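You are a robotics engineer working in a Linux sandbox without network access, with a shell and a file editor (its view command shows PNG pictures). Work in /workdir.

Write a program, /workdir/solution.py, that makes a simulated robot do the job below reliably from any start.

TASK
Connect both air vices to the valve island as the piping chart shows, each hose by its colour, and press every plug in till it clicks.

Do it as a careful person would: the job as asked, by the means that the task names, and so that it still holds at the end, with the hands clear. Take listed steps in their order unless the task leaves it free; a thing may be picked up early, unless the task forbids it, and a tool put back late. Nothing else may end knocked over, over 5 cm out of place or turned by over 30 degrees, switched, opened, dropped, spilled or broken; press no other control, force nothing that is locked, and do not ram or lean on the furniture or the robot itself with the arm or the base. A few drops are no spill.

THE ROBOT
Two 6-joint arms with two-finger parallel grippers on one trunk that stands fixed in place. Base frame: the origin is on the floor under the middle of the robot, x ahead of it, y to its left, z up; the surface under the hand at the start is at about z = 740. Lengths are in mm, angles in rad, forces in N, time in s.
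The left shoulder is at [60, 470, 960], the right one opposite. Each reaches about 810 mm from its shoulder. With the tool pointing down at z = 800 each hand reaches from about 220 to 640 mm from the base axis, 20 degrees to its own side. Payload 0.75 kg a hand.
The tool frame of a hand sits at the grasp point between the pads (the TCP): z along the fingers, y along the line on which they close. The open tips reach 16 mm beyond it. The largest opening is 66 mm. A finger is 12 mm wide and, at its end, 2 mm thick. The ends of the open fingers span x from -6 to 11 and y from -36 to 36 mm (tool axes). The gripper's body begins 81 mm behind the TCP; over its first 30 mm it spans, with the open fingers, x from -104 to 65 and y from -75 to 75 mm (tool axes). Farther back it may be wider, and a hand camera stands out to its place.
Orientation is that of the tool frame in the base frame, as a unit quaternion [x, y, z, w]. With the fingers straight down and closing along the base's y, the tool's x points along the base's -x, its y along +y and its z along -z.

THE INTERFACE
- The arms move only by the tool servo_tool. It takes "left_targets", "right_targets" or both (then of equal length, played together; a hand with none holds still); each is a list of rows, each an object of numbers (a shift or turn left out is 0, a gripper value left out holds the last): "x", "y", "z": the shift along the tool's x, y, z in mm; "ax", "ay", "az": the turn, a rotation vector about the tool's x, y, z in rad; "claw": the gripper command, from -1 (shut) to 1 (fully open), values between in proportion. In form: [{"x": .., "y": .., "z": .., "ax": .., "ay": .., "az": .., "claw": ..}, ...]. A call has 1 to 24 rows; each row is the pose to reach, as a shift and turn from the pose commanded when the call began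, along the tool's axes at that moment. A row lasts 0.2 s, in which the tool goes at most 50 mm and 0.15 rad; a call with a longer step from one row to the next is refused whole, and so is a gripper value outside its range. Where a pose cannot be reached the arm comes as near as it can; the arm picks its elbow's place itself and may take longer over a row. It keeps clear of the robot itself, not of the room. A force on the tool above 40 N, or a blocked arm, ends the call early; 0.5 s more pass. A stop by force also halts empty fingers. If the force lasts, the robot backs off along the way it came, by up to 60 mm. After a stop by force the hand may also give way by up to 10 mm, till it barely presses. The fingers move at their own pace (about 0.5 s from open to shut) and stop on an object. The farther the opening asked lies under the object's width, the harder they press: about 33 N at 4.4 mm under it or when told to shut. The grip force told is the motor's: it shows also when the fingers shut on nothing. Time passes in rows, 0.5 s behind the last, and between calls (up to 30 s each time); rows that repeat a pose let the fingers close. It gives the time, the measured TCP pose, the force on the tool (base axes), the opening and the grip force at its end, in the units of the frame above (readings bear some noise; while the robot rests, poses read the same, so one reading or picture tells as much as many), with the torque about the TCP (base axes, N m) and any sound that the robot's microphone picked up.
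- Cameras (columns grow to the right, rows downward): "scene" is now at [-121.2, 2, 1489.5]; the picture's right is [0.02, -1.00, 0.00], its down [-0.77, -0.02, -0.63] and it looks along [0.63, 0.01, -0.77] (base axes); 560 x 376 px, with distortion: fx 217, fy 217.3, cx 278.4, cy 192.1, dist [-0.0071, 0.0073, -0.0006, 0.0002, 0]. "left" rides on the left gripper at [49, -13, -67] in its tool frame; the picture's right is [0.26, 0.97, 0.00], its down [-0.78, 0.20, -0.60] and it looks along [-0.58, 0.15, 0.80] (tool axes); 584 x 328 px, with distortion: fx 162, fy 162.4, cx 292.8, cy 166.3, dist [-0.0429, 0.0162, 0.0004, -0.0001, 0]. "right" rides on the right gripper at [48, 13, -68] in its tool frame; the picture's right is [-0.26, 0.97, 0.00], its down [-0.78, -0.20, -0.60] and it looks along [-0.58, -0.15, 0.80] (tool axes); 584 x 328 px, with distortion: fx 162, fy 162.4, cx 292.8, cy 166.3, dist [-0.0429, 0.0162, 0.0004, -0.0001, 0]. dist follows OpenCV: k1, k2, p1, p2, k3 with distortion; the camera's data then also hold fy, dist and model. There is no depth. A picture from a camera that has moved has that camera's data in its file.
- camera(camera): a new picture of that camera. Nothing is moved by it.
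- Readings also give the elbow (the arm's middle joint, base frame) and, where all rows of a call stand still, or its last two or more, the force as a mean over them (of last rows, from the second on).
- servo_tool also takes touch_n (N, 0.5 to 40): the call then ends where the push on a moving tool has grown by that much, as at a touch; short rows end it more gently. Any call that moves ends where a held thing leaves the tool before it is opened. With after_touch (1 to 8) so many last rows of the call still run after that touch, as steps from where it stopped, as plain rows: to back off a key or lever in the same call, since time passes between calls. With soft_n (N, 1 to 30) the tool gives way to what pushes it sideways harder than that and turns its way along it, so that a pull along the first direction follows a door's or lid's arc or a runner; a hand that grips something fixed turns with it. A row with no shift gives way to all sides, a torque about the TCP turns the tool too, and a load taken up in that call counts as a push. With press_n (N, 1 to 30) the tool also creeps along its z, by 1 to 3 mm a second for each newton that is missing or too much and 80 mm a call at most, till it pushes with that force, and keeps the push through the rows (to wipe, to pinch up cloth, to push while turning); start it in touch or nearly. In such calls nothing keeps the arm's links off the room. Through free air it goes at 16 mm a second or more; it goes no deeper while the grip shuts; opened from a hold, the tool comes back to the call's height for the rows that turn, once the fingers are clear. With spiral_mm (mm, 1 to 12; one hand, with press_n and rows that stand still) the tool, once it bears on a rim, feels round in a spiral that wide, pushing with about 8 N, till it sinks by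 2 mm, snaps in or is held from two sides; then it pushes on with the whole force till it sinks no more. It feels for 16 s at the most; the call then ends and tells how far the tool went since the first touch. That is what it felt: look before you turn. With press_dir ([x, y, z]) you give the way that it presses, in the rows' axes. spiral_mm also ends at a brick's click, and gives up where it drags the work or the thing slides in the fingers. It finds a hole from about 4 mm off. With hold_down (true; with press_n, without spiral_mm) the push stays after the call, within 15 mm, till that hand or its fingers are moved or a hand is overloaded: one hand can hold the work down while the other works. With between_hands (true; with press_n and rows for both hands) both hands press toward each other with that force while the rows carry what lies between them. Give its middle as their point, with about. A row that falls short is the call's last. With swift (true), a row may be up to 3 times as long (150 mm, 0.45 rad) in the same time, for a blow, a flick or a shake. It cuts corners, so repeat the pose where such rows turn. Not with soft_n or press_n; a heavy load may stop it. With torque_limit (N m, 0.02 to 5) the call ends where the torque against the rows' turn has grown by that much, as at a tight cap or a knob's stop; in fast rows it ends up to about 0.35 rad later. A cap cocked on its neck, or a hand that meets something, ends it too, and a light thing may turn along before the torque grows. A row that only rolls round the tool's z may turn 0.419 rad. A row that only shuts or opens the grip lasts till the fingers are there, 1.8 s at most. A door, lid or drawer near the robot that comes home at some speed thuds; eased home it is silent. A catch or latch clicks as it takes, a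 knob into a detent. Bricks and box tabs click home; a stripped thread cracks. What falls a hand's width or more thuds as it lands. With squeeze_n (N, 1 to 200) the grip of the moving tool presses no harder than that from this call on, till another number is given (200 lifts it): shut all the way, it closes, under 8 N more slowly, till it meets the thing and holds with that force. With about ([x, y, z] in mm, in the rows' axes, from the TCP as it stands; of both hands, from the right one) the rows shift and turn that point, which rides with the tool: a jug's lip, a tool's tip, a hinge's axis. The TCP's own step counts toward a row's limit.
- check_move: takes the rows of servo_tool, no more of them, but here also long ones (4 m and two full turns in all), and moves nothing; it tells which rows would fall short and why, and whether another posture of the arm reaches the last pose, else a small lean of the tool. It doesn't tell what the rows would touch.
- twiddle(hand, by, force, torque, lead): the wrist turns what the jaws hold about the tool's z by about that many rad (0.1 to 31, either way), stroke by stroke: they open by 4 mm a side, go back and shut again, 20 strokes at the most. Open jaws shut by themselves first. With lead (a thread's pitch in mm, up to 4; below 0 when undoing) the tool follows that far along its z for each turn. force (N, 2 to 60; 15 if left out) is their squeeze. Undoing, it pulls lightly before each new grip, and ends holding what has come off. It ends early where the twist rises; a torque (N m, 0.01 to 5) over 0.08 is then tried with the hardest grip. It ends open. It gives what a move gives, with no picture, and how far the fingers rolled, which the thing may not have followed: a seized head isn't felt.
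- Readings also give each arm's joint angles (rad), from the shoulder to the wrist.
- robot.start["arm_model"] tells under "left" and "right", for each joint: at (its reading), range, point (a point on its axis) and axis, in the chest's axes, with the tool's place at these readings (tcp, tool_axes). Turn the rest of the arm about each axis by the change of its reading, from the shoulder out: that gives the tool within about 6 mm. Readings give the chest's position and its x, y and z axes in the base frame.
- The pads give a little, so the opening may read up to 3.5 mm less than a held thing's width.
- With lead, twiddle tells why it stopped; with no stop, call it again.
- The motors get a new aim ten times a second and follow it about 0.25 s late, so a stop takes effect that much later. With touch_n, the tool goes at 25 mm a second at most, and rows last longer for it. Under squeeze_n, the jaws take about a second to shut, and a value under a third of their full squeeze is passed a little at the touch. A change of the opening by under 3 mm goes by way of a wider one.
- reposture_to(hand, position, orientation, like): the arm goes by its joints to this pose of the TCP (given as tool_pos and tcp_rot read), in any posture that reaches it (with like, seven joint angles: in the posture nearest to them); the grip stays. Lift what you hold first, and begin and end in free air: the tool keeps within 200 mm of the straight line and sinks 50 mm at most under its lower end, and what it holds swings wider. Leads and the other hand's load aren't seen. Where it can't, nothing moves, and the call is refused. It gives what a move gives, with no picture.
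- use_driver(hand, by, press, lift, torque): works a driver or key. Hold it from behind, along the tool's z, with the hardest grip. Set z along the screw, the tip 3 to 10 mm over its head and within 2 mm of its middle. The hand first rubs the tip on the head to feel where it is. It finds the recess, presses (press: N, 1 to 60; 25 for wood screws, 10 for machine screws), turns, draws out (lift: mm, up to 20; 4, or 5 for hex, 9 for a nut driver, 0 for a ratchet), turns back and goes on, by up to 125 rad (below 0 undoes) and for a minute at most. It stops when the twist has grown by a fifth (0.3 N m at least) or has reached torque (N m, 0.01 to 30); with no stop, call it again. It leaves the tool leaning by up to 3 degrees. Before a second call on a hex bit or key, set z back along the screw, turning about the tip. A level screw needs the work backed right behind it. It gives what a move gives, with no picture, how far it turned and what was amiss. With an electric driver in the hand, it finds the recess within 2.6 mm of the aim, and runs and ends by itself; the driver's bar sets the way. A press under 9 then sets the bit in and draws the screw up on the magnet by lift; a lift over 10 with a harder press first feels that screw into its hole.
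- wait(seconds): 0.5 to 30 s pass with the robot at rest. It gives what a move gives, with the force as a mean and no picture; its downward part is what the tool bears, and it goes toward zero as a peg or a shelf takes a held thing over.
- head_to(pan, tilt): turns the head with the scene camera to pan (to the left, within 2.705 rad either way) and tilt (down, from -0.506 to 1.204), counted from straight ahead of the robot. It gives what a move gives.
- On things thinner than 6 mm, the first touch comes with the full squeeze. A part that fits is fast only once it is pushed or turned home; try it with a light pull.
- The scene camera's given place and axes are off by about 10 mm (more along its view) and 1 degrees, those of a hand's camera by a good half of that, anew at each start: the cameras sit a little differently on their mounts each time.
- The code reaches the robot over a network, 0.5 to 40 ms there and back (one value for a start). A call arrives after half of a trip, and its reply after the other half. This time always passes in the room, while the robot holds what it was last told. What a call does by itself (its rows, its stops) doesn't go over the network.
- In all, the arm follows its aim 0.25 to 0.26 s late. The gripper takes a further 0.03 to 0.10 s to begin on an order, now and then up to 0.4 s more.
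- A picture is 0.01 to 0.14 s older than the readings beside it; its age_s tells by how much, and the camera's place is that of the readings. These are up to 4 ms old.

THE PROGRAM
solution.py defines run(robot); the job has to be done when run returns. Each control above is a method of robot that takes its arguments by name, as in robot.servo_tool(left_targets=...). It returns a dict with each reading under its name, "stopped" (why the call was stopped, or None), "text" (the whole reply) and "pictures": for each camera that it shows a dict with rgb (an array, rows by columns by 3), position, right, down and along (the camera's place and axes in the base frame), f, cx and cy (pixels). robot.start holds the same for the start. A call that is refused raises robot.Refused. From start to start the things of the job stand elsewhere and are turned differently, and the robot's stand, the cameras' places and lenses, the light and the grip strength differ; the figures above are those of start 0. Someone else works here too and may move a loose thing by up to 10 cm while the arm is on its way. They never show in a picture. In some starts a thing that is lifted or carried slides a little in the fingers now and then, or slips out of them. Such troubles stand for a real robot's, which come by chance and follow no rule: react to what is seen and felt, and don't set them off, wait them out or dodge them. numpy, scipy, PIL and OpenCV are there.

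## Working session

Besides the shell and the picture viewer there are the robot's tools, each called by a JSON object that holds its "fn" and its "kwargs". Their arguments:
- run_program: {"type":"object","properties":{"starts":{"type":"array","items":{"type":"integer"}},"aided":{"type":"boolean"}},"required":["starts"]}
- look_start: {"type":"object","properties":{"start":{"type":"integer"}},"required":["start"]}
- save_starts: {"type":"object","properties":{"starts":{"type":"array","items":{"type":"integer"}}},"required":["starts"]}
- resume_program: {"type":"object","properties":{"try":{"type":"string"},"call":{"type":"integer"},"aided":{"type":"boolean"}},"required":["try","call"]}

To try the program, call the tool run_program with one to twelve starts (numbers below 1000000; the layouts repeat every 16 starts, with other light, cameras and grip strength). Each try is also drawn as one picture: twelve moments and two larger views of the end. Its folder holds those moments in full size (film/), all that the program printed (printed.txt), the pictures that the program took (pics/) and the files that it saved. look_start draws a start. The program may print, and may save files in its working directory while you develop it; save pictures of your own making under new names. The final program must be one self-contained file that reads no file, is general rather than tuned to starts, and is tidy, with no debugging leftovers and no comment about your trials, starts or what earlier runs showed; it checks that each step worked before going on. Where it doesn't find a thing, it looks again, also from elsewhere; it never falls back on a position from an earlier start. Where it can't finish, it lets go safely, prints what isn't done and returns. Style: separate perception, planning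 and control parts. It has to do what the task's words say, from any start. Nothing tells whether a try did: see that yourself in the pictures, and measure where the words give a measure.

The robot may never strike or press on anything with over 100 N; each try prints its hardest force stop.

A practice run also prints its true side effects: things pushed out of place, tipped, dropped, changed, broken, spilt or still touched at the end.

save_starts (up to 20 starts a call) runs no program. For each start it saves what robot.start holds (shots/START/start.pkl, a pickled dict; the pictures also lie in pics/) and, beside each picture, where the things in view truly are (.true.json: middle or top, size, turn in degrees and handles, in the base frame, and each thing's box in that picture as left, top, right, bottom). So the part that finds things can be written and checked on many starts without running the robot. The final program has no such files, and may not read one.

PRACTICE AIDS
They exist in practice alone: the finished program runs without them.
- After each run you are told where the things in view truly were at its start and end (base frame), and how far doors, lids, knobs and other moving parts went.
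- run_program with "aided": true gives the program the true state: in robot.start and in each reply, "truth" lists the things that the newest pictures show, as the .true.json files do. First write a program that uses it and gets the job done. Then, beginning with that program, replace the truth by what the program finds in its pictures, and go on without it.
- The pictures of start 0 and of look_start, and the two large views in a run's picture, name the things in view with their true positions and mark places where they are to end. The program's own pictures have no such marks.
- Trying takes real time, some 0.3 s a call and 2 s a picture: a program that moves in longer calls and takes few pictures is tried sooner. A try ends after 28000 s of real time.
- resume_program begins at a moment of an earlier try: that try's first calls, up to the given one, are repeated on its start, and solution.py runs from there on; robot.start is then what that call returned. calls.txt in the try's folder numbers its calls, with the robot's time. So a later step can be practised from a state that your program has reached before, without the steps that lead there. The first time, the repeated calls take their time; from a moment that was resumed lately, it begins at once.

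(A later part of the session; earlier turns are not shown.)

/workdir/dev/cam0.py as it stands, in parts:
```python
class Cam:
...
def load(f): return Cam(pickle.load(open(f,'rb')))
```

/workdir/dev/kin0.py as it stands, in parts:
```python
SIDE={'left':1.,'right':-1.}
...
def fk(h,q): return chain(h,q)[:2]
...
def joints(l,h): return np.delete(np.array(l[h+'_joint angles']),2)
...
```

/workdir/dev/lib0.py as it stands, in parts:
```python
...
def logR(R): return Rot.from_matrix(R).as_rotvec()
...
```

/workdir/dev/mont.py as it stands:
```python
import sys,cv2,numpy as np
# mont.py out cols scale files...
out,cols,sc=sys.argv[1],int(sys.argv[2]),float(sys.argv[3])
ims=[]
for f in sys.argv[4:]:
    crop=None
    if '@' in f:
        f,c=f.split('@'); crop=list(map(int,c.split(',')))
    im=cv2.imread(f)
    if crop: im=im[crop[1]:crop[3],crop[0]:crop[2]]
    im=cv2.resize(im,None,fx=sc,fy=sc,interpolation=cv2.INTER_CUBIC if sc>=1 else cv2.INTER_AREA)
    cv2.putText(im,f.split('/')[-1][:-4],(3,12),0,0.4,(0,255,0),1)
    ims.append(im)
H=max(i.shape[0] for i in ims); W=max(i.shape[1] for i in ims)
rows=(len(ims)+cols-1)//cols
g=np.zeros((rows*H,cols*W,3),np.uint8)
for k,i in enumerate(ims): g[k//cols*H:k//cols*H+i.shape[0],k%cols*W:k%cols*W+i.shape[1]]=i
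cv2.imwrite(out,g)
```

```bash
cd /workdir; cat dev/sfm.py dev/ba.py dev/fit2.py dev/t6.py dev/e6.py; cat runs/010_start2/printed.txt | head -60; ls shots/0 shots/0/pics; cat shots/0/pics/*scene*.true.json | head -c 3000
```

```text
import sys,glob,os,itertools
exec(open('lib0.py').read()); exec(open('cam0.py').read()); exec(open('kin0.py').read())
def fingermask(cams):
    g=np.array([cv2.cvtColor(c.rgb,cv2.COLOR_RGB2GRAY) for c in cams]).astype(float)
    m=(np.percentile(g,85,axis=0)<70)|(g.std(0)<17)
    m[:100]=0
    m=cv2.morphologyEx(m.astype(np.uint8),cv2.MORPH_CLOSE,np.ones((15,15),np.uint8))
    return cv2.dilate(m,np.ones((9,9),np.uint8))
def build(d):
    names=sorted(os.path.basename(f)[:-4] for f in glob.glob(d+'/[lr][0-9][0-9].pkl'))
    data=[pickle.load(open(f'{d}/{n}.pkl','rb')) for n in names]; cams=[Cam(x) for x in data]
    masks={k:fingermask([c for c,n in zip(cams,names) if n[0]==k]) for k in 'lr'}
    cv2.imwrite('../v/mask.png',np.hstack([masks['l'],masks['r']])*255)
    sift=cv2.SIFT_create(contrastThreshold=0.02,enable_precise_upscale=True); F=[]
    for n,c in zip(names,cams):
        k,de=sift.detectAndCompute(cv2.cvtColor(c.rgb,cv2.COLOR_RGB2GRAY),(1-masks[n[0]])*255)
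        de=np.sqrt(de/de.sum(1,keepdims=True)); uv=np.array([p.pt for p in k]); F.append((uv,de,c.ray(uv)))
    par={}
    def find(a):
        while par.setdefault(a,a)!=a: a=par[a]
        return a
    for i,j in itertools.combinations(range(len(cams)),2):
        S=F[i][1]@F[j][1].T; o=np.argsort(-S,1)[:,:2]; d1=np.sqrt(np.maximum(2-2*S[np.arange(len(S)),o[:,0]],0)); d2=np.sqrt(np.maximum(2-2*S[np.arange(len(S)),o[:,1]],0))
        a=np.nonzero((d1<0.8*d2)&(S.argmax(0)[o[:,0]]==np.arange(len(S))))[0]; b=o[a,0]
        if len(a)<12: continue
        ra=F[i][2][a]@cams[i].R; rb=F[j][2][b]@cams[j].R
        E,m=cv2.findEssentialMat(ra[:,:2]/ra[:,2:],rb[:,:2]/rb[:,2:],np.eye(3),cv2.RANSAC,0.999,1.0/162)
        if E is None or m.sum()<12: continue
        for x,y in zip(a[m.ravel()>0],b[m.ravel()>0]):
            par[find((i,tuple(F[i][0][x].round(2))))]=find((j,tuple(F[j][0][y].round(2))))
    T={}
    for a in list(par): T.setdefault(find(a),[]).append(a)
    tracks=[]
    for t in T.values():
        cnt=np.bincount([a[0] for a in t]); t=[a for a in t if cnt[a[0]]==1]
        if len(t)>=3: tracks.append(t)
    print(len(tracks),'tracks',sum(map(len,tracks)))
    pickle.dump((names,tracks),open(d+'/tracks.pk','wb'))
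for d in sys.argv[1:]: build(d)
import sys,glob,os
exec(open('lib0.py').read()); exec(open('cam0.py').read()); exec(open('kin0.py').read())
import scipy.sparse as sp, scipy.sparse.linalg as spl
def skew(v):
    M=np.zeros(v.shape[:-1]+(3,3)); M[...,0,1]=-v[...,2];M[...,0,2]=v[...,1];M[...,1,0]=v[...,2];M[...,1,2]=-v[...,0];M[...,2,0]=-v[...,1];M[...,2,1]=v[...,0]; return M
def solve(P,R,P0,R0,X,ci,pi,nrm,fixed,Xfix,sig,iters=8):
    nc=len(P)
    for it in range(iters):
        d=X[pi]-P[ci]; c=np.einsum('nij,ni->nj',R[ci],d); z=np.maximum(c[:,2],20); r=(c[:,:2]/z[:,None]-nrm)*162
        Jp=np.zeros((len(c),2,3)); Jp[:,0,0]=Jp[:,1,1]=162/z; Jp[:,:,2]=-162*c[:,:2]/z[:,None]**2
        JX=Jp@R[ci].transpose(0,2,1); Jw=JX@skew(d)
        e=np.linalg.norm(r,axis=1); w=1/(1+(e/sig)**2)/0.5*(c[:,2]>30)
        w=w*np.where(fixed[pi],1.5,1)
        J=np.concatenate([-JX,Jw,JX],2)*w[:,None,None]
        cols=np.concatenate([ci[:,None]*6+np.arange(6),nc*6+pi[:,None]*3+np.arange(3)],1)
        A=sp.csr_matrix((J.ravel(),(np.repeat(np.arange(2*len(c)),9),np.repeat(cols[:,None,:],2,1).ravel())),shape=(2*len(c),nc*6+3*len(X)))
        pw=np.r_[np.tile([1/40]*3+[1/0.2]*3,nc),np.repeat(np.where(fixed,1/0.4,1/300),3)]
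        pr=np.r_[np.concatenate([np.r_[P[k]-P0[k],logR(R[k]@R0[k].T)] for k in range(nc)]),np.where(fixed[:,None],X-Xfix,0).ravel()]
        dx=spl.spsolve((A.T@A+sp.diags(pw**2)).tocsc(),-(A.T@(r*w[:,None]).ravel()+pw**2*pr))
        for k in range(nc): P[k]+=dx[6*k:6*k+3]; R[k]=rv(dx[6*k+3:6*k+6])@R[k]
        X+=dx[6*nc:].reshape(-1,3)
    return e
def blobs(rgb):
    hsv=cv2.cvtColor(rgb,cv2.COLOR_RGB2HSV); H,S,V=[hsv[...,k].astype(int) for k in range(3)]
    return {'y':((H>12)&(H<35)&(S>140)&(V>60)),'b':((H>102)&(H<118)&(S>150)&(V>45))}
for d in sys.argv[1:]:
    names,tracks=pickle.load(open(d+'/tracks.pk','rb'))
    data=[pickle.load(open(f'{d}/{n}.pkl','rb')) for n in names]; cams=[Cam(x) for x in data]
    P0=np.array([c.p for c in cams]); R0=np.array([Rot.from_matrix(c.R).as_matrix() for c in cams]); P=P0.copy(); R=R0.copy()
    def nr(i,uv): r=cams[i].ray(uv)[0]@cams[i].R; return r[:2]/r[2]
    X=[];obs=[]
    for t in tracks:
        x,res=tri([(cams[i],np.array(uv)) for i,uv in t])
        if not(700<x[2]<1100 and 150<x[0]<1100 and abs(x[1])<900) or np.median(np.linalg.norm(res,axis=1))>25: continue
        for i,uv in t: obs.append((i,len(X),*nr(i,uv)))
        X.append(x)
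    X=np.array(X); o=np.array(obs); fixed=np.zeros(len(X),bool)
    for sg in (20,8,3,1.5): e=solve(P,R,P0,R0,X,o[:,0].astype(int),o[:,1].astype(int),o[:,2:],fixed,X.copy(),sg)
    print(len(X),np.percentile(e,[50,75,90]))
    plugs={}
    for x in data:
        for t in x['truth']:
            if 'plug' in t['name']: plugs[tuple(t['centre'])]=t['name'][0]
    n0=len(X); X=np.r_[X,np.array(list(plugs))]; fixed=np.arange(len(X))>=n0; Xfix=X.copy()
    for rep in range(3):
        ob=[]
        for i,c in enumerate(cams):
            c.p=P[i].copy(); c.R=R[i].copy(); B=blobs(c.rgb)
            for k,(pc,col) in enumerate(plugs.items()):
                z=(np.array(pc)-c.p)@c.R
                if z[2]<60 or np.hypot(z[0],z[1])>1.3*z[2]: continue
                uv=c.proj(pc)[0]; rad=162/z[2]
                if not(20<uv[0]<564 and 15<uv[1]<313) or rad<0.55: continue
                kk=int(round(11*rad))|1
                m=cv2.morphologyEx(B[col].astype(np.uint8),cv2.MORPH_OPEN,cv2.getStructuringElement(cv2.MORPH_ELLIPSE,(kk,kk)))
                n,lab,st,ce=cv2.connectedComponentsWithStats(m)
                if n<2: continue
                j=1+np.argmin(np.linalg.norm(ce[1:]-uv,axis=1))
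                if np.linalg.norm(ce[j]-uv)<(30 if rep==0 else 5)*rad and st[j,4]>300*rad**2: ob.append((i,n0+k,*nr(i,ce[j])))
        o2=np.r_[o,np.array(ob)]
        for sg in ((15,5,2,1) if rep==0 else (1,)): e=solve(P,R,P0,R0,X,o2[:,0].astype(int),o2[:,1].astype(int),o2[:,2:],fixed,Xfix,sg)
        print(len(ob),np.percentile(e[:len(o)],[50,75,90]).round(2),np.percentile(e[len(o):],[50,75,90]).round(2))
    good=np.bincount(o2[e<1,0].astype(int),minlength=len(cams))
    pickle.dump(dict(names=names,P=P,R=R,P0=P0,R0=R0,good=good,X=X),open(d+'/ba.pk','wb'))
    for i in list(range(0,64,6)): print(names[i],good[i],(P[i]-P0[i]).round(1),np.degrees(logR(R[i]@R0[i].T)).round(1))
import sys
exec(open('lib0.py').read()); exec(open('cam0.py').read()); exec(open('kin0.py').read())
from scipy.optimize import least_squares
np.set_printoptions(suppress=True,linewidth=200)
CAL={}
for st in (2,5):
    d=f'../runs/004_start{st}'
    B=pickle.load(open(d+'/ba.pk','rb'))
    for h in SIDE:
        idx=[i for i,n in enumerate(B['names']) if n[0]==h[0] and B['good'][i]>=12]
        rd=[pickle.load(open(f"{d}/{B['names'][i]}.pkl",'rb'))['reading'] for i in idx]
        T=[(np.array(r[h+'_tool_pos']),Rot.from_quat(r[h+'_tcp_rot']).as_matrix()) for r in rd]
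        Q=[min(ik(h,*t),key=lambda a:np.abs(a-joints(r,h)).sum()) for t,r in zip(T,rd)]
        mp=np.array([t[1].T@(B['P0'][i]-t[0]) for t,i in zip(T,idx)]); print('mount',mp.mean(0).round(2),mp.std(0).round(2),np.degrees(np.std([q-joints(r,h) for q,r in zip(Q,rd)],0)).round(3))
        def res(x):
            out=[]
            for i,q,(p0,R0) in zip(idx,Q,T):
                p,R=fk(h,q+D(x[:6]))
                cp=R0.T@(B['P0'][i]-p0)+x[6:9]; cR=rv(D(x[9:12]))@R0.T@B['R0'][i]
                out.append(np.r_[B['P'][i]-(p+R@cp),np.degrees(logR(B['R'][i]@(R@cR).T))])
            return np.array(out)
        s=least_squares(lambda x:np.r_[(res(x)*[.7,.7,.7,4,4,4]).ravel(),x/np.array([2]*6+[4]*3+[.4]*3)],np.zeros(12),loss='soft_l1'); r=res(s.x)
        print(st,h,s.x.round(2),(1.48*np.median(np.abs(r),0)).round(2)); CAL[st,h]=s.x.round(3).tolist()
open('cal0.py','w').write('CAL='+repr(CAL)+'''
def truecam(d,h,x):
    r=d['reading']; x=np.array(x); p0,R0=np.array(r[h+'_tool_pos']),Rot.from_quat(r[h+'_tcp_rot']).as_matrix()
    q=min(ik(h,p0,R0) or [joints(r,h)],key=lambda a:np.abs(a-joints(r,h)).sum())
    c=Cam(d); p,R=fk(h,q+D(x[:6])); c.p=p+R@(R0.T@(c.p-p0)+x[6:9]); c.R=R@rv(D(x[9:12]))@R0.T@c.R; c.tp=p; c.tR=R
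    return c
''')
for f in ('lib0','cam0','kin0','cal0'): exec(open(f+'.py').read())
from scipy.optimize import minimize
from scipy.ndimage import map_coordinates
np.set_printoptions(suppress=True,linewidth=200)
def fproj(c,P):
    q=(P-c.p)@c.R; z=np.maximum(q[...,2],1e-3); x,y=q[...,0]/z,q[...,1]/z; r2=np.minimum(x*x+y*y,9); k1,k2,p1,p2,_=c.dist
    f=1+k1*r2+k2*r2*r2
    return np.stack([c.K[0,0]*(x*f+2*p1*x*y+p2*(r2+2*x*x))+c.K[0,2],c.K[1,1]*(y*f+p1*(r2+2*y*y)+2*p2*x*y)+c.K[1,2]],-1)
outs=[]
for st in (2,5):
    d=f'../runs/004_start{st}'; B=pickle.load(open(d+'/ba.pk','rb')); cams=[]
    for i,n in enumerate(B['names']):
        if B['good'][i]<20: continue
        c=load(f'{d}/{n}.pkl'); c.p=B['P'][i]; c.R=B['R'][i]; c.n=n; cams.append(c)
    G={k:np.array([cv2.cvtColor(c.rgb,cv2.COLOR_RGB2GRAY) for c in cams if c.n[0]==k]).astype(float) for k in 'lr'}
    M={}
    for k in 'lr':
        m=((np.percentile(G[k],85,axis=0)<75)|(G[k].std(0)<17)); m[:105]=0; M[k]=cv2.dilate(cv2.morphologyEx(m.astype(np.uint8),cv2.MORPH_OPEN,np.ones((5,5))),np.ones((11,11),np.uint8))
    def ortho(z,x0=450,x1=590,y0=-420,y1=520,r=0.8):
        xs=np.arange(x1,x0,-r); ys=np.arange(y1,y0,-r); P=np.stack(list(np.meshgrid(xs,ys,indexing='ij'))+[np.full((len(xs),len(ys)),z)],-1)
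        acc=0;W=1e-9
        for c in cams:
            uv=fproj(c,P).astype(np.float32); v=P-c.p; dist=np.linalg.norm(v,axis=-1)
            w=cv2.remap((1-M[c.n[0]]).astype(np.float32),uv[...,0],uv[...,1],1)*(v@c.R[:,2]>0.4*dist)*(-v[...,2]/dist)**4/dist**3
            acc=acc+cv2.remap(c.rgb,uv[...,0],uv[...,1],cv2.INTER_CUBIC)*w[...,None]*1e6; W=W+w*1e6
        return (acc/W[...,None]).astype(np.uint8)
    for z in (823,801,750): outs.append(ortho(z)[:,:,::-1])
    # refine ports
    a=np.linspace(0,2*np.pi,16,endpoint=False); ring=np.c_[np.cos(a),np.sin(a),0*a]
    def score(P):
        s=0
        for c in cams:
            v=P-c.p; dist=np.linalg.norm(v)
            if v@c.R[:,2]<0.5*dist or -v[2]/dist<0.5 or dist>300: continue
            uv=fproj(c,np.r_[P+ring*2,P+ring*7]); 
            if uv.min()<1 or uv[:,0].max()>582 or uv[:,1].max()>326 or M[c.n[0]][int(uv[0,1]),int(uv[0,0])]: continue
            g=map_coordinates(c.g,uv.T[::-1],order=1); s+=np.log(g[16:].mean()/g[:16].mean())
        return s
    for c in cams: c.g=cv2.cvtColor(c.rgb,cv2.COLOR_RGB2GRAY).astype(float)+5
    for im,z,n in ((outs[-3],823,4),(outs[-2],801,4)):
        g=cv2.cvtColor(np.ascontiguousarray(im),cv2.COLOR_BGR2GRAY).astype(np.float32)
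        yy,xx=np.mgrid[-14:15,-14:15]*0.8; r=np.hypot(xx,yy); k=((r>5.5)&(r<10))/((r>5.5)&(r<10)).sum()-(r<3.5)/(r<3.5).sum()
        s=cv2.matchTemplate(g,np.where(r<4,0,np.where(r<11,1,0.4)).astype(np.float32),cv2.TM_CCOEFF_NORMED)
        for j in range(n):
            i0,j0=np.unravel_index(s.argmax(),s.shape); sc=s.max(); s[max(i0-25,0):i0+25,max(j0-25,0):j0+25]=0
            P=np.array([590-0.8*(i0+14),520-0.8*(j0+14),z])
            o=minimize(lambda p:-score(p),P,method='Nelder-Mead',options=dict(initial_simplex=P+np.r_[np.zeros((1,3)),np.eye(3)*2],xatol=0.05,fatol=1e-3))
            print(st,round(sc,2),o.x.round(1),round(-o.fun,1))
cv2.imwrite('../v/a.png',np.vstack(outs))
np.set_printoptions(suppress=True,linewidth=250)
def run(robot):
    b=Bot4(robot,2); h='left'
    for k in SIDE: b.sync(k,ik(k,np.array([300,430*SIDE[k],1020.]),pitched(0))[0])
    b.upd(robot.head_to(pan=0.15,tilt=0.9))
    P=np.array([408,245,748.]); d=np.array([0.03,1,0]); R=graspR(d,35)
    G=P-unit(d)*1-R@[2,0,10]
    b.tj(h,G+[0,0,100],R,claw=0.1)
    b.hop(h,G+[0,0,20],R)
    p0,R0=b.cmd[h]
    for dz in (18,26):
        b.lmove(h,p0-[0,0,dz],R0,hold=2,step=5); b.logq(h,f'down {dz}')
    b.lmove(h,p0-[0,0,23],R0,hold=2,step=5)
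    b.claw(h,-1); b.logq(h,'shut'); c,ax=plugtruth(b,h,'a2',P)
    b.tl(h,G+[0,0,120],R,claw=-1); b.logq(h,'lift'); c,ax=plugtruth(b,h,'a3',P+[0,0,120])
    R2=pitched(55,-40); O=np.array([510.7,347.3,823.])
    b.tj(h,[330,400,930],pitched(55,-70)); b.logq(h,'turned'); b.pic('scene','b0'); print(np.degrees(b.q(h)))
    b.tj(h,O+[-5,5,90],R2); b.logq(h,'hover'); d=b.pic('scene','b1'); print(np.degrees(b.q(h)),[(t['centre'],t['tilt']) for t in d['truth'] if t['name']=='yellow hose plug'])
    b.tj('right',*lookat('right',np.array([430,100,880.]),[510,340,830]))
    for i,dz in enumerate((25,8,5)):
        c,ax=plugtruth(b,h,f'c{i}',b.true(h)[0]); e=O+[0,0,dz]-(c+23*ax)
        b.hop(h,b.true(h)[0]+e,R2)
    plugtruth(b,h,'c4',b.true(h)[0]); b.pic('right','c5')
    p0,R0=b.cmd[h]
    for dz in (5,8,11,14):
        b.lmove(h,p0-[0,0,dz],R0,hold=2,step=5); b.logq(h,f'down {dz}'); plugtruth(b,h,f'd{dz}',b.true(h)[0])
    q0=b.qc(h); J=jac(h,b.q(h))[:3]/1000
    for F in (4,8,12,16,20,24,28):
        b.qsend(h,[q0+COMP*(J.T@[0,0,-F])]*3); b.logq(h,f'push {F}'); plugtruth(b,h,f'f{F}',b.true(h)[0])
        if b.last['stopped'] or 'click' in b.last['text']: break
    b.pic('right','g0')
start [508.7 355.1 858.8] z [ 0.627 -0.528 -0.573] e [0. 0. 0. 0. 0. 0.] JtF [-0.3 -2.3 -2.4  0.4  0.3 -0. ] F [3.0, -0.4, 4.8] w 16.8 ['taken']
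spiral [506.1 353.2 847.4] z [ 0.643 -0.538 -0.545] e [0. 0. 0. 0. 0. 0.] JtF [-0.3 -0.5  0.5  0.  -0.2  0. ] F [-2.4, 0.7, 2.3] w 16.8 ['the left tool went since the first touch: [-3.2, -1.0, -6.9]', 'stopped in row 4 (left hand): it sank and bears again, or is held from two sides; the commanded pose is now the measured one']
   plug [511. 345. 840.] axis [ 0.    0.04 -1.  ] tilt 3 tip [511. 346. 817.]
push 4 [506.1 353.2 847.3] z [ 0.642 -0.539 -0.545] e [ 0.02  0.67  0.31  0.14 -0.26 -0.18] JtF [ 0.8 -2.4  0.1 -0.1  0.9  0. ] F [-5.4, -0.7, 6.7] w 16.8 []
   plug [511. 344. 840.] axis [ 0.  0. -1.] tilt 3 tip [511. 344. 817.]
push 8 [506.2 353.3 846.9] z [ 0.642 -0.539 -0.545] e [ 0.04  1.3   0.62  0.12 -0.54 -0.31] JtF [ 0.3 -4.2 -2.4  0.3  1.6 -0. ] F [-1.1, -0.3, 9.5] w 16.8 []
   plug [511. 345. 840.] axis [ 0.    0.04 -1.  ] tilt 3 tip [511. 346. 817.]
push 12 [506.2 353.2 845.6] z [ 0.643 -0.537 -0.546] e [-0.05  1.8   0.89 -0.27 -0.72 -0.36] JtF [ 0.3 -5.6 -4.4  0.7  2.2  0. ] F [2.3, -1.1, 11.3] w 16.8 []
   plug [511. 345. 839.] axis [ 0.    0.04 -1.  ] tilt 3 tip [511. 346. 816.]
push 16 [506.1 353.3 841.8] z [ 0.642 -0.534 -0.549] e [-0.11  1.91  1.19 -0.96 -0.98  0.14] JtF [ 0.1 -6.5 -7.4  1.2  2.5 -0. ] F [10.6, -2.4, 11.1] w 16.8 ['heard: snap']
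   plug [510. 345. 835.] axis [-0.04  0.04 -1.  ] tilt 3 tip [509. 346. 812.]
push 20 [505.6 353.6 841.2] z [ 0.642 -0.532 -0.552] e [-0.14  2.64  1.38 -1.03 -1.06  0.05] JtF [ 0.6 -8.3 -7.2  1.2  3.4  0.1] F [5.8, -2.6, 16.0] w 16.8 []
   plug [510. 345. 835.] axis [ 0.  0. -1.] tilt 1 tip [510. 345. 812.]
push 24 [505.5 353.7 840.9] z [ 0.644 -0.532 -0.55 ] e [-0.13  3.24  1.58 -1.42 -1.46  0.46] JtF [ -0.4 -11.9 -11.5   2.    3.8   0. ] F [13.2, -2.4, 23.3] w 16.8 []
   plug [510. 345. 835.] axis [ 0.  0. -1.] tilt 0 tip [510. 345. 812.]
push 28 [505.7 354.2 840.6] z [ 0.646 -0.529 -0.55 ] e [-0.16  3.92  1.77 -1.92 -1.66  0.32] JtF [  0.8 -12.6 -10.5   1.8   4.8   0.2] F [8.0, -4.2, 25.4] w 16.8 []
   plug [510. 345. 835.] axis [ 0.  0. -1.] tilt 0 tip [510. 345. 812.]
push 32 [505.6 354.3 840.3] z [ 0.646 -0.529 -0.55 ] e [-0.14  4.57  2.03 -1.97 -1.95  0.23] JtF [  0.3 -15.3 -11.9   1.8   5.5  -0. ] F [7.0, -1.8, 31.8] w 16.8 []
   plug [510. 345. 835.] axis [ 0.04 -0.04 -1.  ] tilt 0 tip [511. 344. 812.]
shots/0:
pics
start.pkl

shots/0/pics:
000_left.json
000_left.png
000_left.true.json
000_right.json
000_right.png
000_right.true.json
000_scene.json
000_scene.png
000_scene.true.json
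{"time_s": 0.0, "things": [{"name": "blue air hose", "centre": [234.0, 114.0, 744.0], "corners": [[225.0, 304.0, 748.0], [243.0, -75.0, 748.0], [243.0, -75.0, 748.0], [225.0, 304.0, 748.0]], "top_z": 748.0, "box": [198, 242, 303, 249]}, {"name": "blue hose plug", "centre": [224.0, 327.0, 748.0], "size": [16.0, 18.0, 46.0], "yaw": -145.0, "tilt": 90, "foot_top_z": [740.0, 756.0], "box": [185, 244, 198, 249]}, {"name": "blue hose plug", "centre": [244.0, -98.0, 748.0], "size": [16.0, 18.0, 46.0], "yaw": -124.0, "tilt": 90, "foot_top_z": [740.0, 756.0], "box": [303, 242, 315, 247]}, {"name": "yellow air hose", "centre": [296.0, 41.0, 744.0], "corners": [[280.0, -148.0, 748.0], [280.0, -148.0, 748.0], [311.0, 230.0, 748.0], [311.0, 230.0, 748.0]], "top_z": 748.0, "box": [222, 225, 321, 237]}, {"name": "yellow hose plug", "centre": [313.0, 253.0, 748.0], "size": [16.0, 18.0, 46.0], "yaw": 3.0, "tilt": 90, "foot_top_z": [740.0, 756.0], "box": [211, 224, 223, 228]}, {"name": "yellow hose plug", "centre": [279.0, -171.0, 748.0], "size": [16.0, 18.0, 46.0], "yaw": -163.0, "tilt": 90, "foot_top_z": [740.0, 756.0], "box": [321, 234, 334, 238]}, {"name": "blue air hose", "centre": [343.0, 172.0, 744.0], "corners": [[308.0, 358.0, 748.0], [377.0, -15.0, 748.0], [377.0, -15.0, 748.0], [308.0, 358.0, 748.0]], "top_z": 748.0, "box": [190, 212, 287, 227]}, {"name": "blue hose plug", "centre": [304.0, 381.0, 748.0], "size": [16.0, 18.0, 46.0], "yaw": -132.0, "tilt": 90, "foot_top_z": [740.0, 756.0], "box": [178, 225, 190, 229]}, {"name": "blue hose plug", "centre": [382.0, -38.0, 748.0], "size": [16.0, 18.0, 46.0], "yaw": -117.0, "tilt": 90, "foot_top_z": [740.0, 756.0], "box": [287, 210, 298, 215]}, {"name": "yellow air hose", "centre": [418.0, -52.0, 744.0], "corners": [[423.0, 138.0, 748.0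], [413.0, -242.0, 748.0], [413.0, -242.0, 748.0], [423.0, 138.0, 748.0]], "top_z": 748.0, "box": [250, 203, 341, 208]}, {"name": "yellow hose plug", "centre": [424.0, 161.0, 748.0], "size": [16.0, 18.0, 46.0], "yaw": -150.0, "tilt": 90, "foot_top_z": [740.0, 756.0], "box": [239, 201, 250, 205]}, {"name": "yellow hose plug", "centre": [412.0, -265.0, 748.0], "size": [16.0, 18.0, 46.0], "yaw": -150.0, "tilt": 90, "foot_top_z": [740.0, 756.0], "box": [341, 206, 352, 210]}, {"name": "piping chart", "centre": [730.0, 90.0, 873.0], "size": [420.0, 193.0, 265.0], "yaw": -98.0, "tilt": 0, "foot_top_z": [740.0, 1005.0], "box": [220, 98, 314, 174]}]}
```

```bash
cd /workdir; python3 dev/mont.py v/a.png 4 0.9 $(for i in $(seq 0 15); do ls shots/$i/pics/*scene*.png; done)
```

```text
(no output)
```

View /workdir/v/a.png

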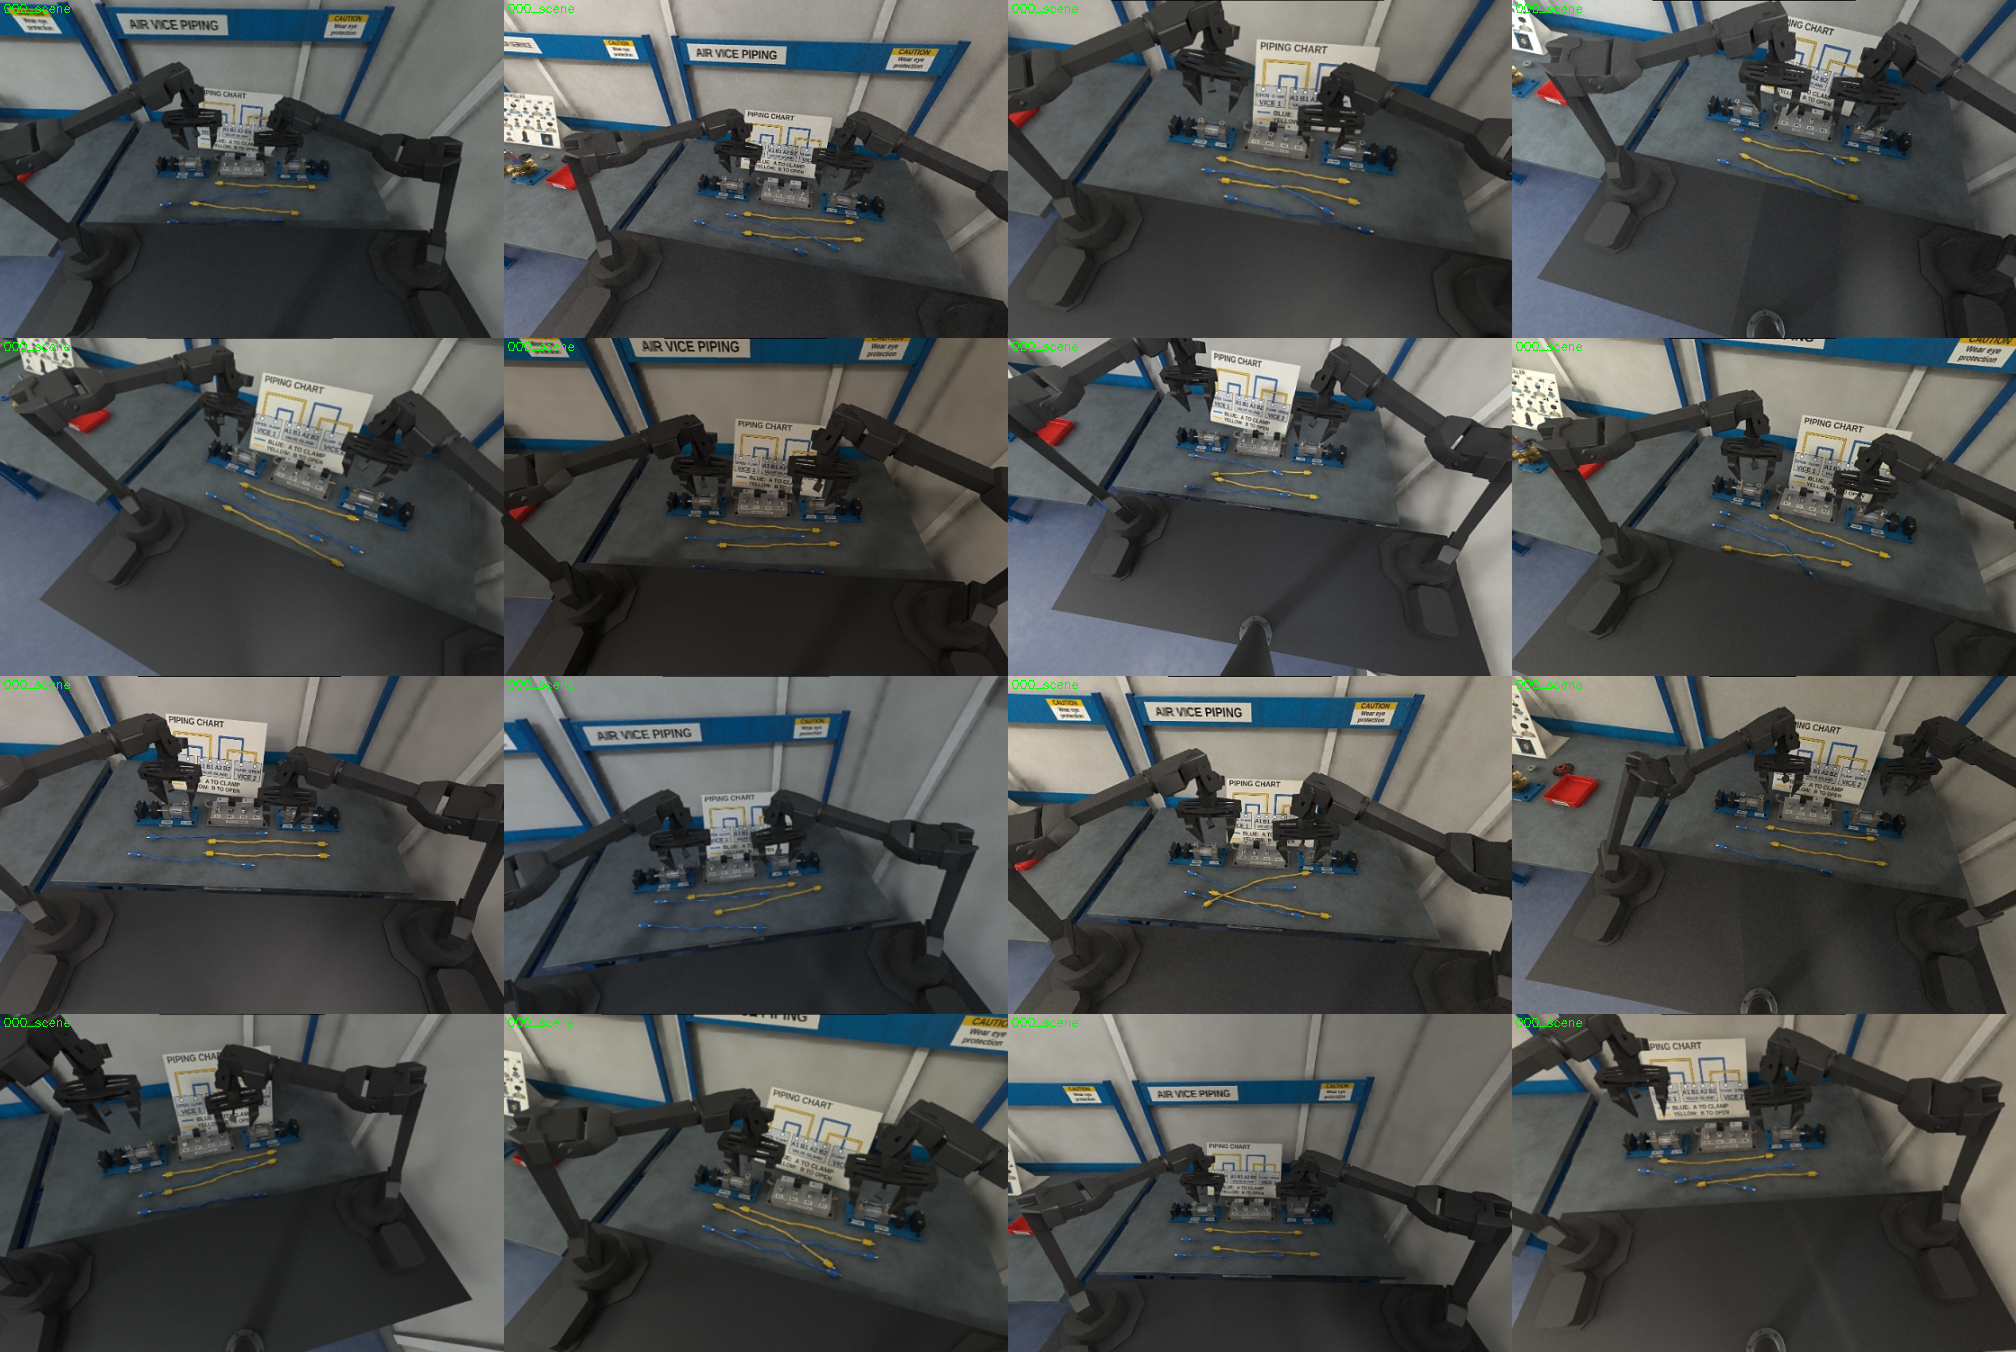

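```bash
cd /workdir; python3 - <<'E'
import pickle,numpy as np
from scipy.spatial.transform import Rotation as Rot
np.set_printoptions(suppress=True,linewidth=200)
for s in range(16):
    d=pickle.load(open(f'shots/{s}/start.pkl','rb'))
    o=[]
    for h in ('left','right'):
        p=np.array(d[h+'_tool_pos']);R=Rot.from_quat(d[h+'_tcp_rot']).as_matrix(); c=d['pictures'][h]
        o+=[(R.T@(np.array(c['position'])-p)).round(1),(R.T@np.array(c['along'])).round(3),round(c['cx'],1),round(c['cy'],1),c['f'],np.round(c['dist'][:2],3)]
    print(s,*o)
print(d['pictures']['left'].keys(), d['pictures']['left']['position'], d['pictures']['left']['right'],d.keys())
E
python3 dev/mont.py v/a.png 4 0.85 $(for i in $(seq 0 15); do ls shots/$i/pics/*left*.png; done)
```

```text
0 [ 49.2 -11.7 -67.3] [-0.578  0.154  0.801] 292.8 166.3 162.0 [-0.043  0.016] [ 47.1  12.2 -67.5] [-0.576 -0.153  0.803] 292.8 166.3 162.0 [-0.043  0.016]
1 [ 46.7 -13.7 -68.5] [-0.575  0.152  0.804] 292.8 166.3 162.0 [-0.043  0.016] [ 48.2  13.3 -67.5] [-0.575 -0.155  0.803] 292.8 166.3 162.0 [-0.043  0.016]
2 [ 47.3 -11.6 -68.6] [-0.575  0.153  0.804] 292.8 166.3 162.0 [-0.043  0.016] [ 47.4  12.3 -67.3] [-0.576 -0.153  0.803] 292.8 166.3 162.0 [-0.043  0.016]
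3 [ 48.6 -11.7 -68.6] [-0.576  0.154  0.803] 292.8 166.3 162.0 [-0.043  0.016] [ 46.9  12.8 -67.5] [-0.577 -0.153  0.802] 292.8 166.3 162.0 [-0.043  0.016]
4 [ 46.4 -12.  -68.1] [-0.576  0.152  0.803] 292.8 166.3 162.0 [-0.043  0.016] [ 47.8  12.2 -67.6] [-0.576 -0.152  0.803] 292.8 166.3 162.0 [-0.043  0.016]
5 [ 48.3 -13.  -68.4] [-0.576  0.155  0.803] 292.8 166.3 162.0 [-0.043  0.016] [ 47.2  13.2 -67.5] [-0.578 -0.153  0.802] 292.8 166.3 162.0 [-0.043  0.016]
6 [ 48.3 -13.4 -68.6] [-0.576  0.153  0.803] 292.8 166.3 162.0 [-0.043  0.016] [ 47.6  13.  -67.8] [-0.576 -0.152  0.803] 292.8 166.3 162.0 [-0.043  0.016]
7 [ 46.2 -13.  -68.4] [-0.577  0.154  0.802] 292.8 166.3 162.0 [-0.043  0.016] [ 48.2  12.7 -67.6] [-0.576 -0.152  0.803] 292.8 166.3 162.0 [-0.043  0.016]
8 [ 46.4 -13.4 -68.4] [-0.577  0.153  0.803] 292.8 166.3 162.0 [-0.043  0.016] [ 48.   12.5 -67.4] [-0.577 -0.152  0.802] 292.8 166.3 162.0 [-0.043  0.016]
9 [ 47.7 -11.5 -68.1] [-0.576  0.152  0.803] 292.8 166.3 162.0 [-0.043  0.016] [ 46.9  12.  -67.3] [-0.576 -0.155  0.802] 292.8 166.3 162.0 [-0.043  0.016]
10 [ 48.4 -13.5 -68.4] [-0.576  0.156  0.802] 292.8 166.3 162.0 [-0.043  0.016] [ 47.5  13.1 -67.6] [-0.578 -0.15   0.802] 292.8 166.3 162.0 [-0.043  0.016]
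11 [ 47.1 -11.6 -68.4] [-0.577  0.154  0.802] 292.8 166.3 162.0 [-0.043  0.016] [ 47.8  12.1 -67.5] [-0.576 -0.153  0.803] 292.8 166.3 162.0 [-0.043  0.016]
12 [ 46.4 -12.6 -68.1] [-0.576  0.153  0.803] 292.8 166.3 162.0 [-0.043  0.016] [ 48.1  12.1 -67.4] [-0.578 -0.152  0.802] 292.8 166.3 162.0 [-0.043  0.016]
13 [ 46.3 -12.4 -68.5] [-0.576  0.152  0.803] 292.8 166.3 162.0 [-0.043  0.016] [ 47.8  12.2 -67.7] [-0.577 -0.153  0.803] 292.8 166.3 162.0 [-0.043  0.016]
14 [ 46.3 -12.7 -68.5] [-0.576  0.153  0.803] 292.8 166.3 162.0 [-0.043  0.016] [ 48.   12.3 -67.4] [-0.577 -0.153  0.803] 292.8 166.3 162.0 [-0.043  0.016]
15 [ 47.9 -13.5 -68.1] [-0.575  0.151  0.804] 292.8 166.3 162.0 [-0.043  0.016] [ 47.7  12.8 -67.3] [-0.577 -0.153  0.802] 292.8 166.3 162.0 [-0.043  0.016]
dict_keys(['position', 'right', 'down', 'along', 'f', 'cx', 'cy', 'fy', 'dist', 'model', 'age_s', 'rgb']) [ 283.1  242.  1145.5] [-0.2567  0.9664  0.0088] dict_keys(['stopped', 'text', 't', 'left_tool_pos', 'left_tcp_rot', 'left_ft_force', 'left_moment', 'left_width', 'left_grasp_force', 'left_joint angles', 'left_elbow', 'right_tool_pos', 'right_tcp_rot', 'right_ft_force', 'right_moment', 'right_width', 'right_grasp_force', 'right_joint angles', 'right_elbow', 'chest position', 'chest axes', 'head pan, tilt', 'pictures', 'arm_model'])
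```

View /workdir/v/a.png

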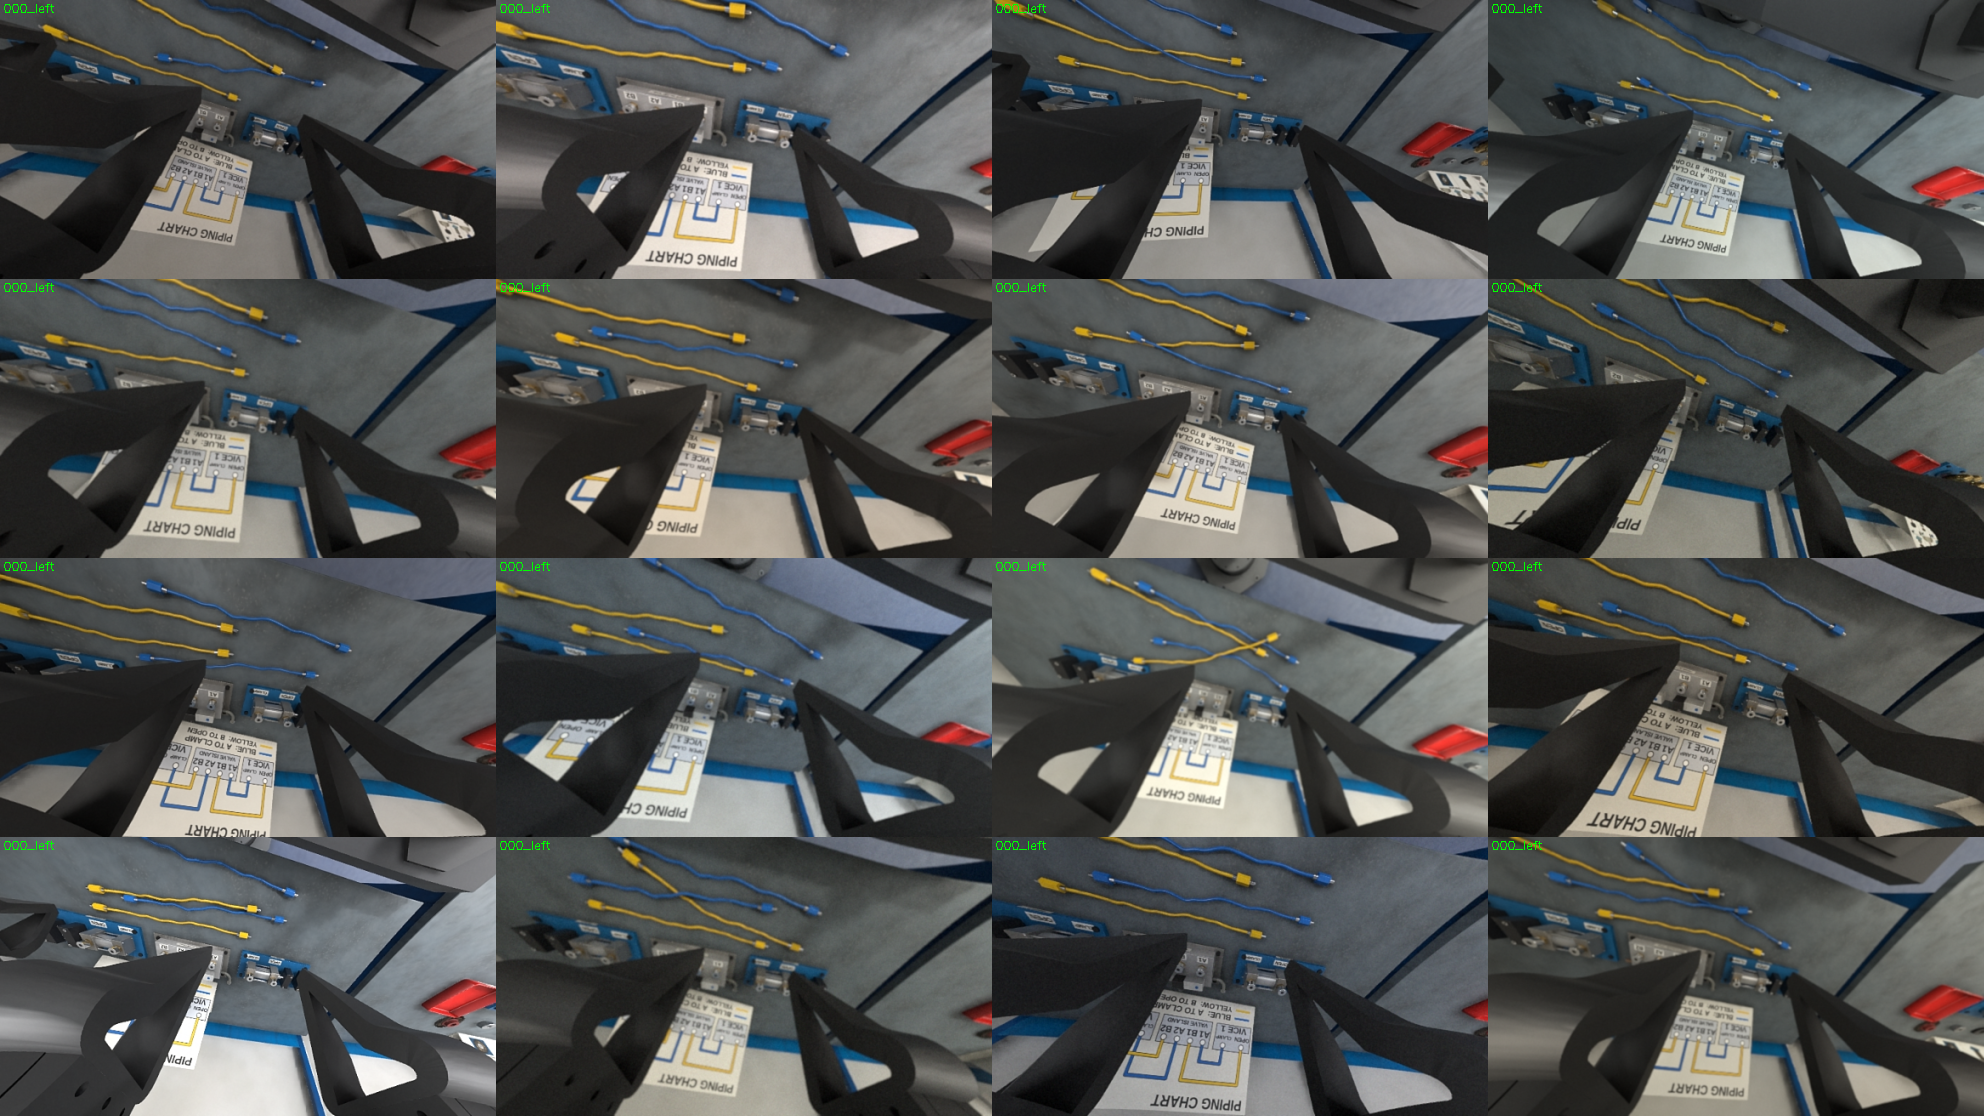

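```bash
cd /workdir/dev; python3 - <<'E'
for f in ('lib0','cam0','kin0'): exec(open(f+'.py').read())
import glob
np.set_printoptions(suppress=True,linewidth=200,precision=3)
for st in (2,5):
  for h in SIDE:
    M=[];M2=[];E=[]
    for f in sorted(glob.glob(f'../runs/004_start{st}/{h[0]}[0-9][0-9].pkl')):
        d=pickle.load(open(f,'rb')); r=d['reading']; c=Cam(d)
        p=np.array(r[h+'_tool_pos']);R=Rot.from_quat(r[h+'_tcp_rot']).as_matrix()
        p2,R2=fk(h,joints(r,h))
        M.append(np.r_[R.T@(c.p-p),np.degrees(logR(R.T@c.R))]); M2.append(np.r_[R2.T@(c.p-p2),np.degrees(logR(R2.T@c.R))]); E.append(np.r_[p-p2,np.degrees(logR(R@R2.T))])
    print(st,h,np.mean(M,0),np.std(M,0),'\n    ',np.mean(M2,0),np.std(M2,0),'\n    ',np.mean(E,0),np.std(E,0))
E
cat ../runs/010_start2/calls.txt | tail -5; cat e2.py
```

```text
2 left [ 47.792 -11.909 -68.315 -31.11  -23.947  72.447] [0.694 0.356 0.382 0.054 0.05  0.044] 
     [ 47.839 -11.993 -68.209 -31.133 -23.996  72.41 ] [0.656 0.474 0.486 0.064 0.066 0.053] 
     [-0.013 -0.037 -0.052 -0.019 -0.017  0.027] [0.225 0.258 0.354 0.073 0.069 0.049]
2 right [ 47.466  12.266 -67.618 -25.649 -33.338 100.818] [0.415 0.226 0.195 0.075 0.056 0.049] 
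     [ 47.438  12.308 -67.525 -25.688 -33.391 100.847] [0.48  0.313 0.385 0.079 0.073 0.061] 
     [ 0.043  0.001 -0.05   0.001 -0.015 -0.041] [0.228 0.302 0.412 0.083 0.07  0.06 ]
5 left [ 48.136 -13.242 -68.134 -31.169 -23.968  72.396] [0.571 0.584 0.284 0.036 0.052 0.056] 
     [ 48.063 -13.237 -68.043 -31.2   -23.991  72.334] [0.524 0.549 0.345 0.059 0.06  0.051] 
     [ 0.119  0.056 -0.107 -0.013 -0.009  0.052] [0.252 0.274 0.318 0.081 0.052 0.068]
5 right [ 47.245  12.732 -67.506 -25.697 -33.353 100.759] [0.304 0.316 0.192 0.053 0.048 0.062] 
     [ 47.239  12.815 -67.529 -25.741 -33.395 100.813] [0.344 0.418 0.377 0.051 0.066 0.065] 
     [ 0.053  0.033  0.061  0.035 -0.034 -0.061] [0.3   0.265 0.363 0.062 0.067 0.062]
48 62.5 s servo_tool
49 62.5 s camera
50 63.6 s servo_tool
51 63.6 s camera
52 63.6 s camera
def run(robot):
    b=Bot2(robot); rng=np.random.default_rng(1)
    park={h:ik(h,np.array([300,430*SIDE[h],1020.]),pitched(0))[0] for h in SIDE}
    for h in SIDE: b.jmove(h,park[h])
    b.upd(robot.head_to(pan=0,tilt=0.9)); b.pic('scene','s0')
    for h in SIDE:
        s=SIDE[h]; k=0
        while k<32:
            p=np.array([rng.uniform(280,520),s*rng.uniform(-100,330),rng.uniform(900,1000)])
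            R=rv([0,0,rng.uniform(-1.7,1.7)])@pitched(rng.uniform(-40,45))@rv([rng.normal()*0.25,0,0])
            sol=ik(h,p,R)
            if not sol: continue
            q=sol[0]
            if q[4]<0.35 or abs(q[3])>2 or abs(q[5])>2.8 or q[2]<0.6: continue
            c=p+R@[49,0,-67]; al=R@[-0.58,0.15*s,0.8]
            if al[2]>-0.25: continue
            g=c+al*(760-c[2])/al[2]
            if not(330<g[0]<750 and abs(g[1]-40)<250): continue
            q0=joints(b.last,h)
            path=[fk(h,q0+(q-q0)*f) for f in np.linspace(0,1,12)]
            if min(a[0][2] for a in path)<885 or max(a[0][0] for a in path)>560 or min((a[0]+a[1]@[-104,0,-90])[2] for a in path)<885: continue
            b.jmove(h,q); d=b.pic(h,f'{h[0]}{k:02d}'); k+=1
            print(h,k,np.round(np.degrees(joints(b.last,h)-q),2),np.round(b.pose(h)[0]-fk(h,joints(b.last,h))[0],1))
        b.jmove(h,park[h])
    pickle.dump(b.hist,open('hist.pkl','wb'))
```

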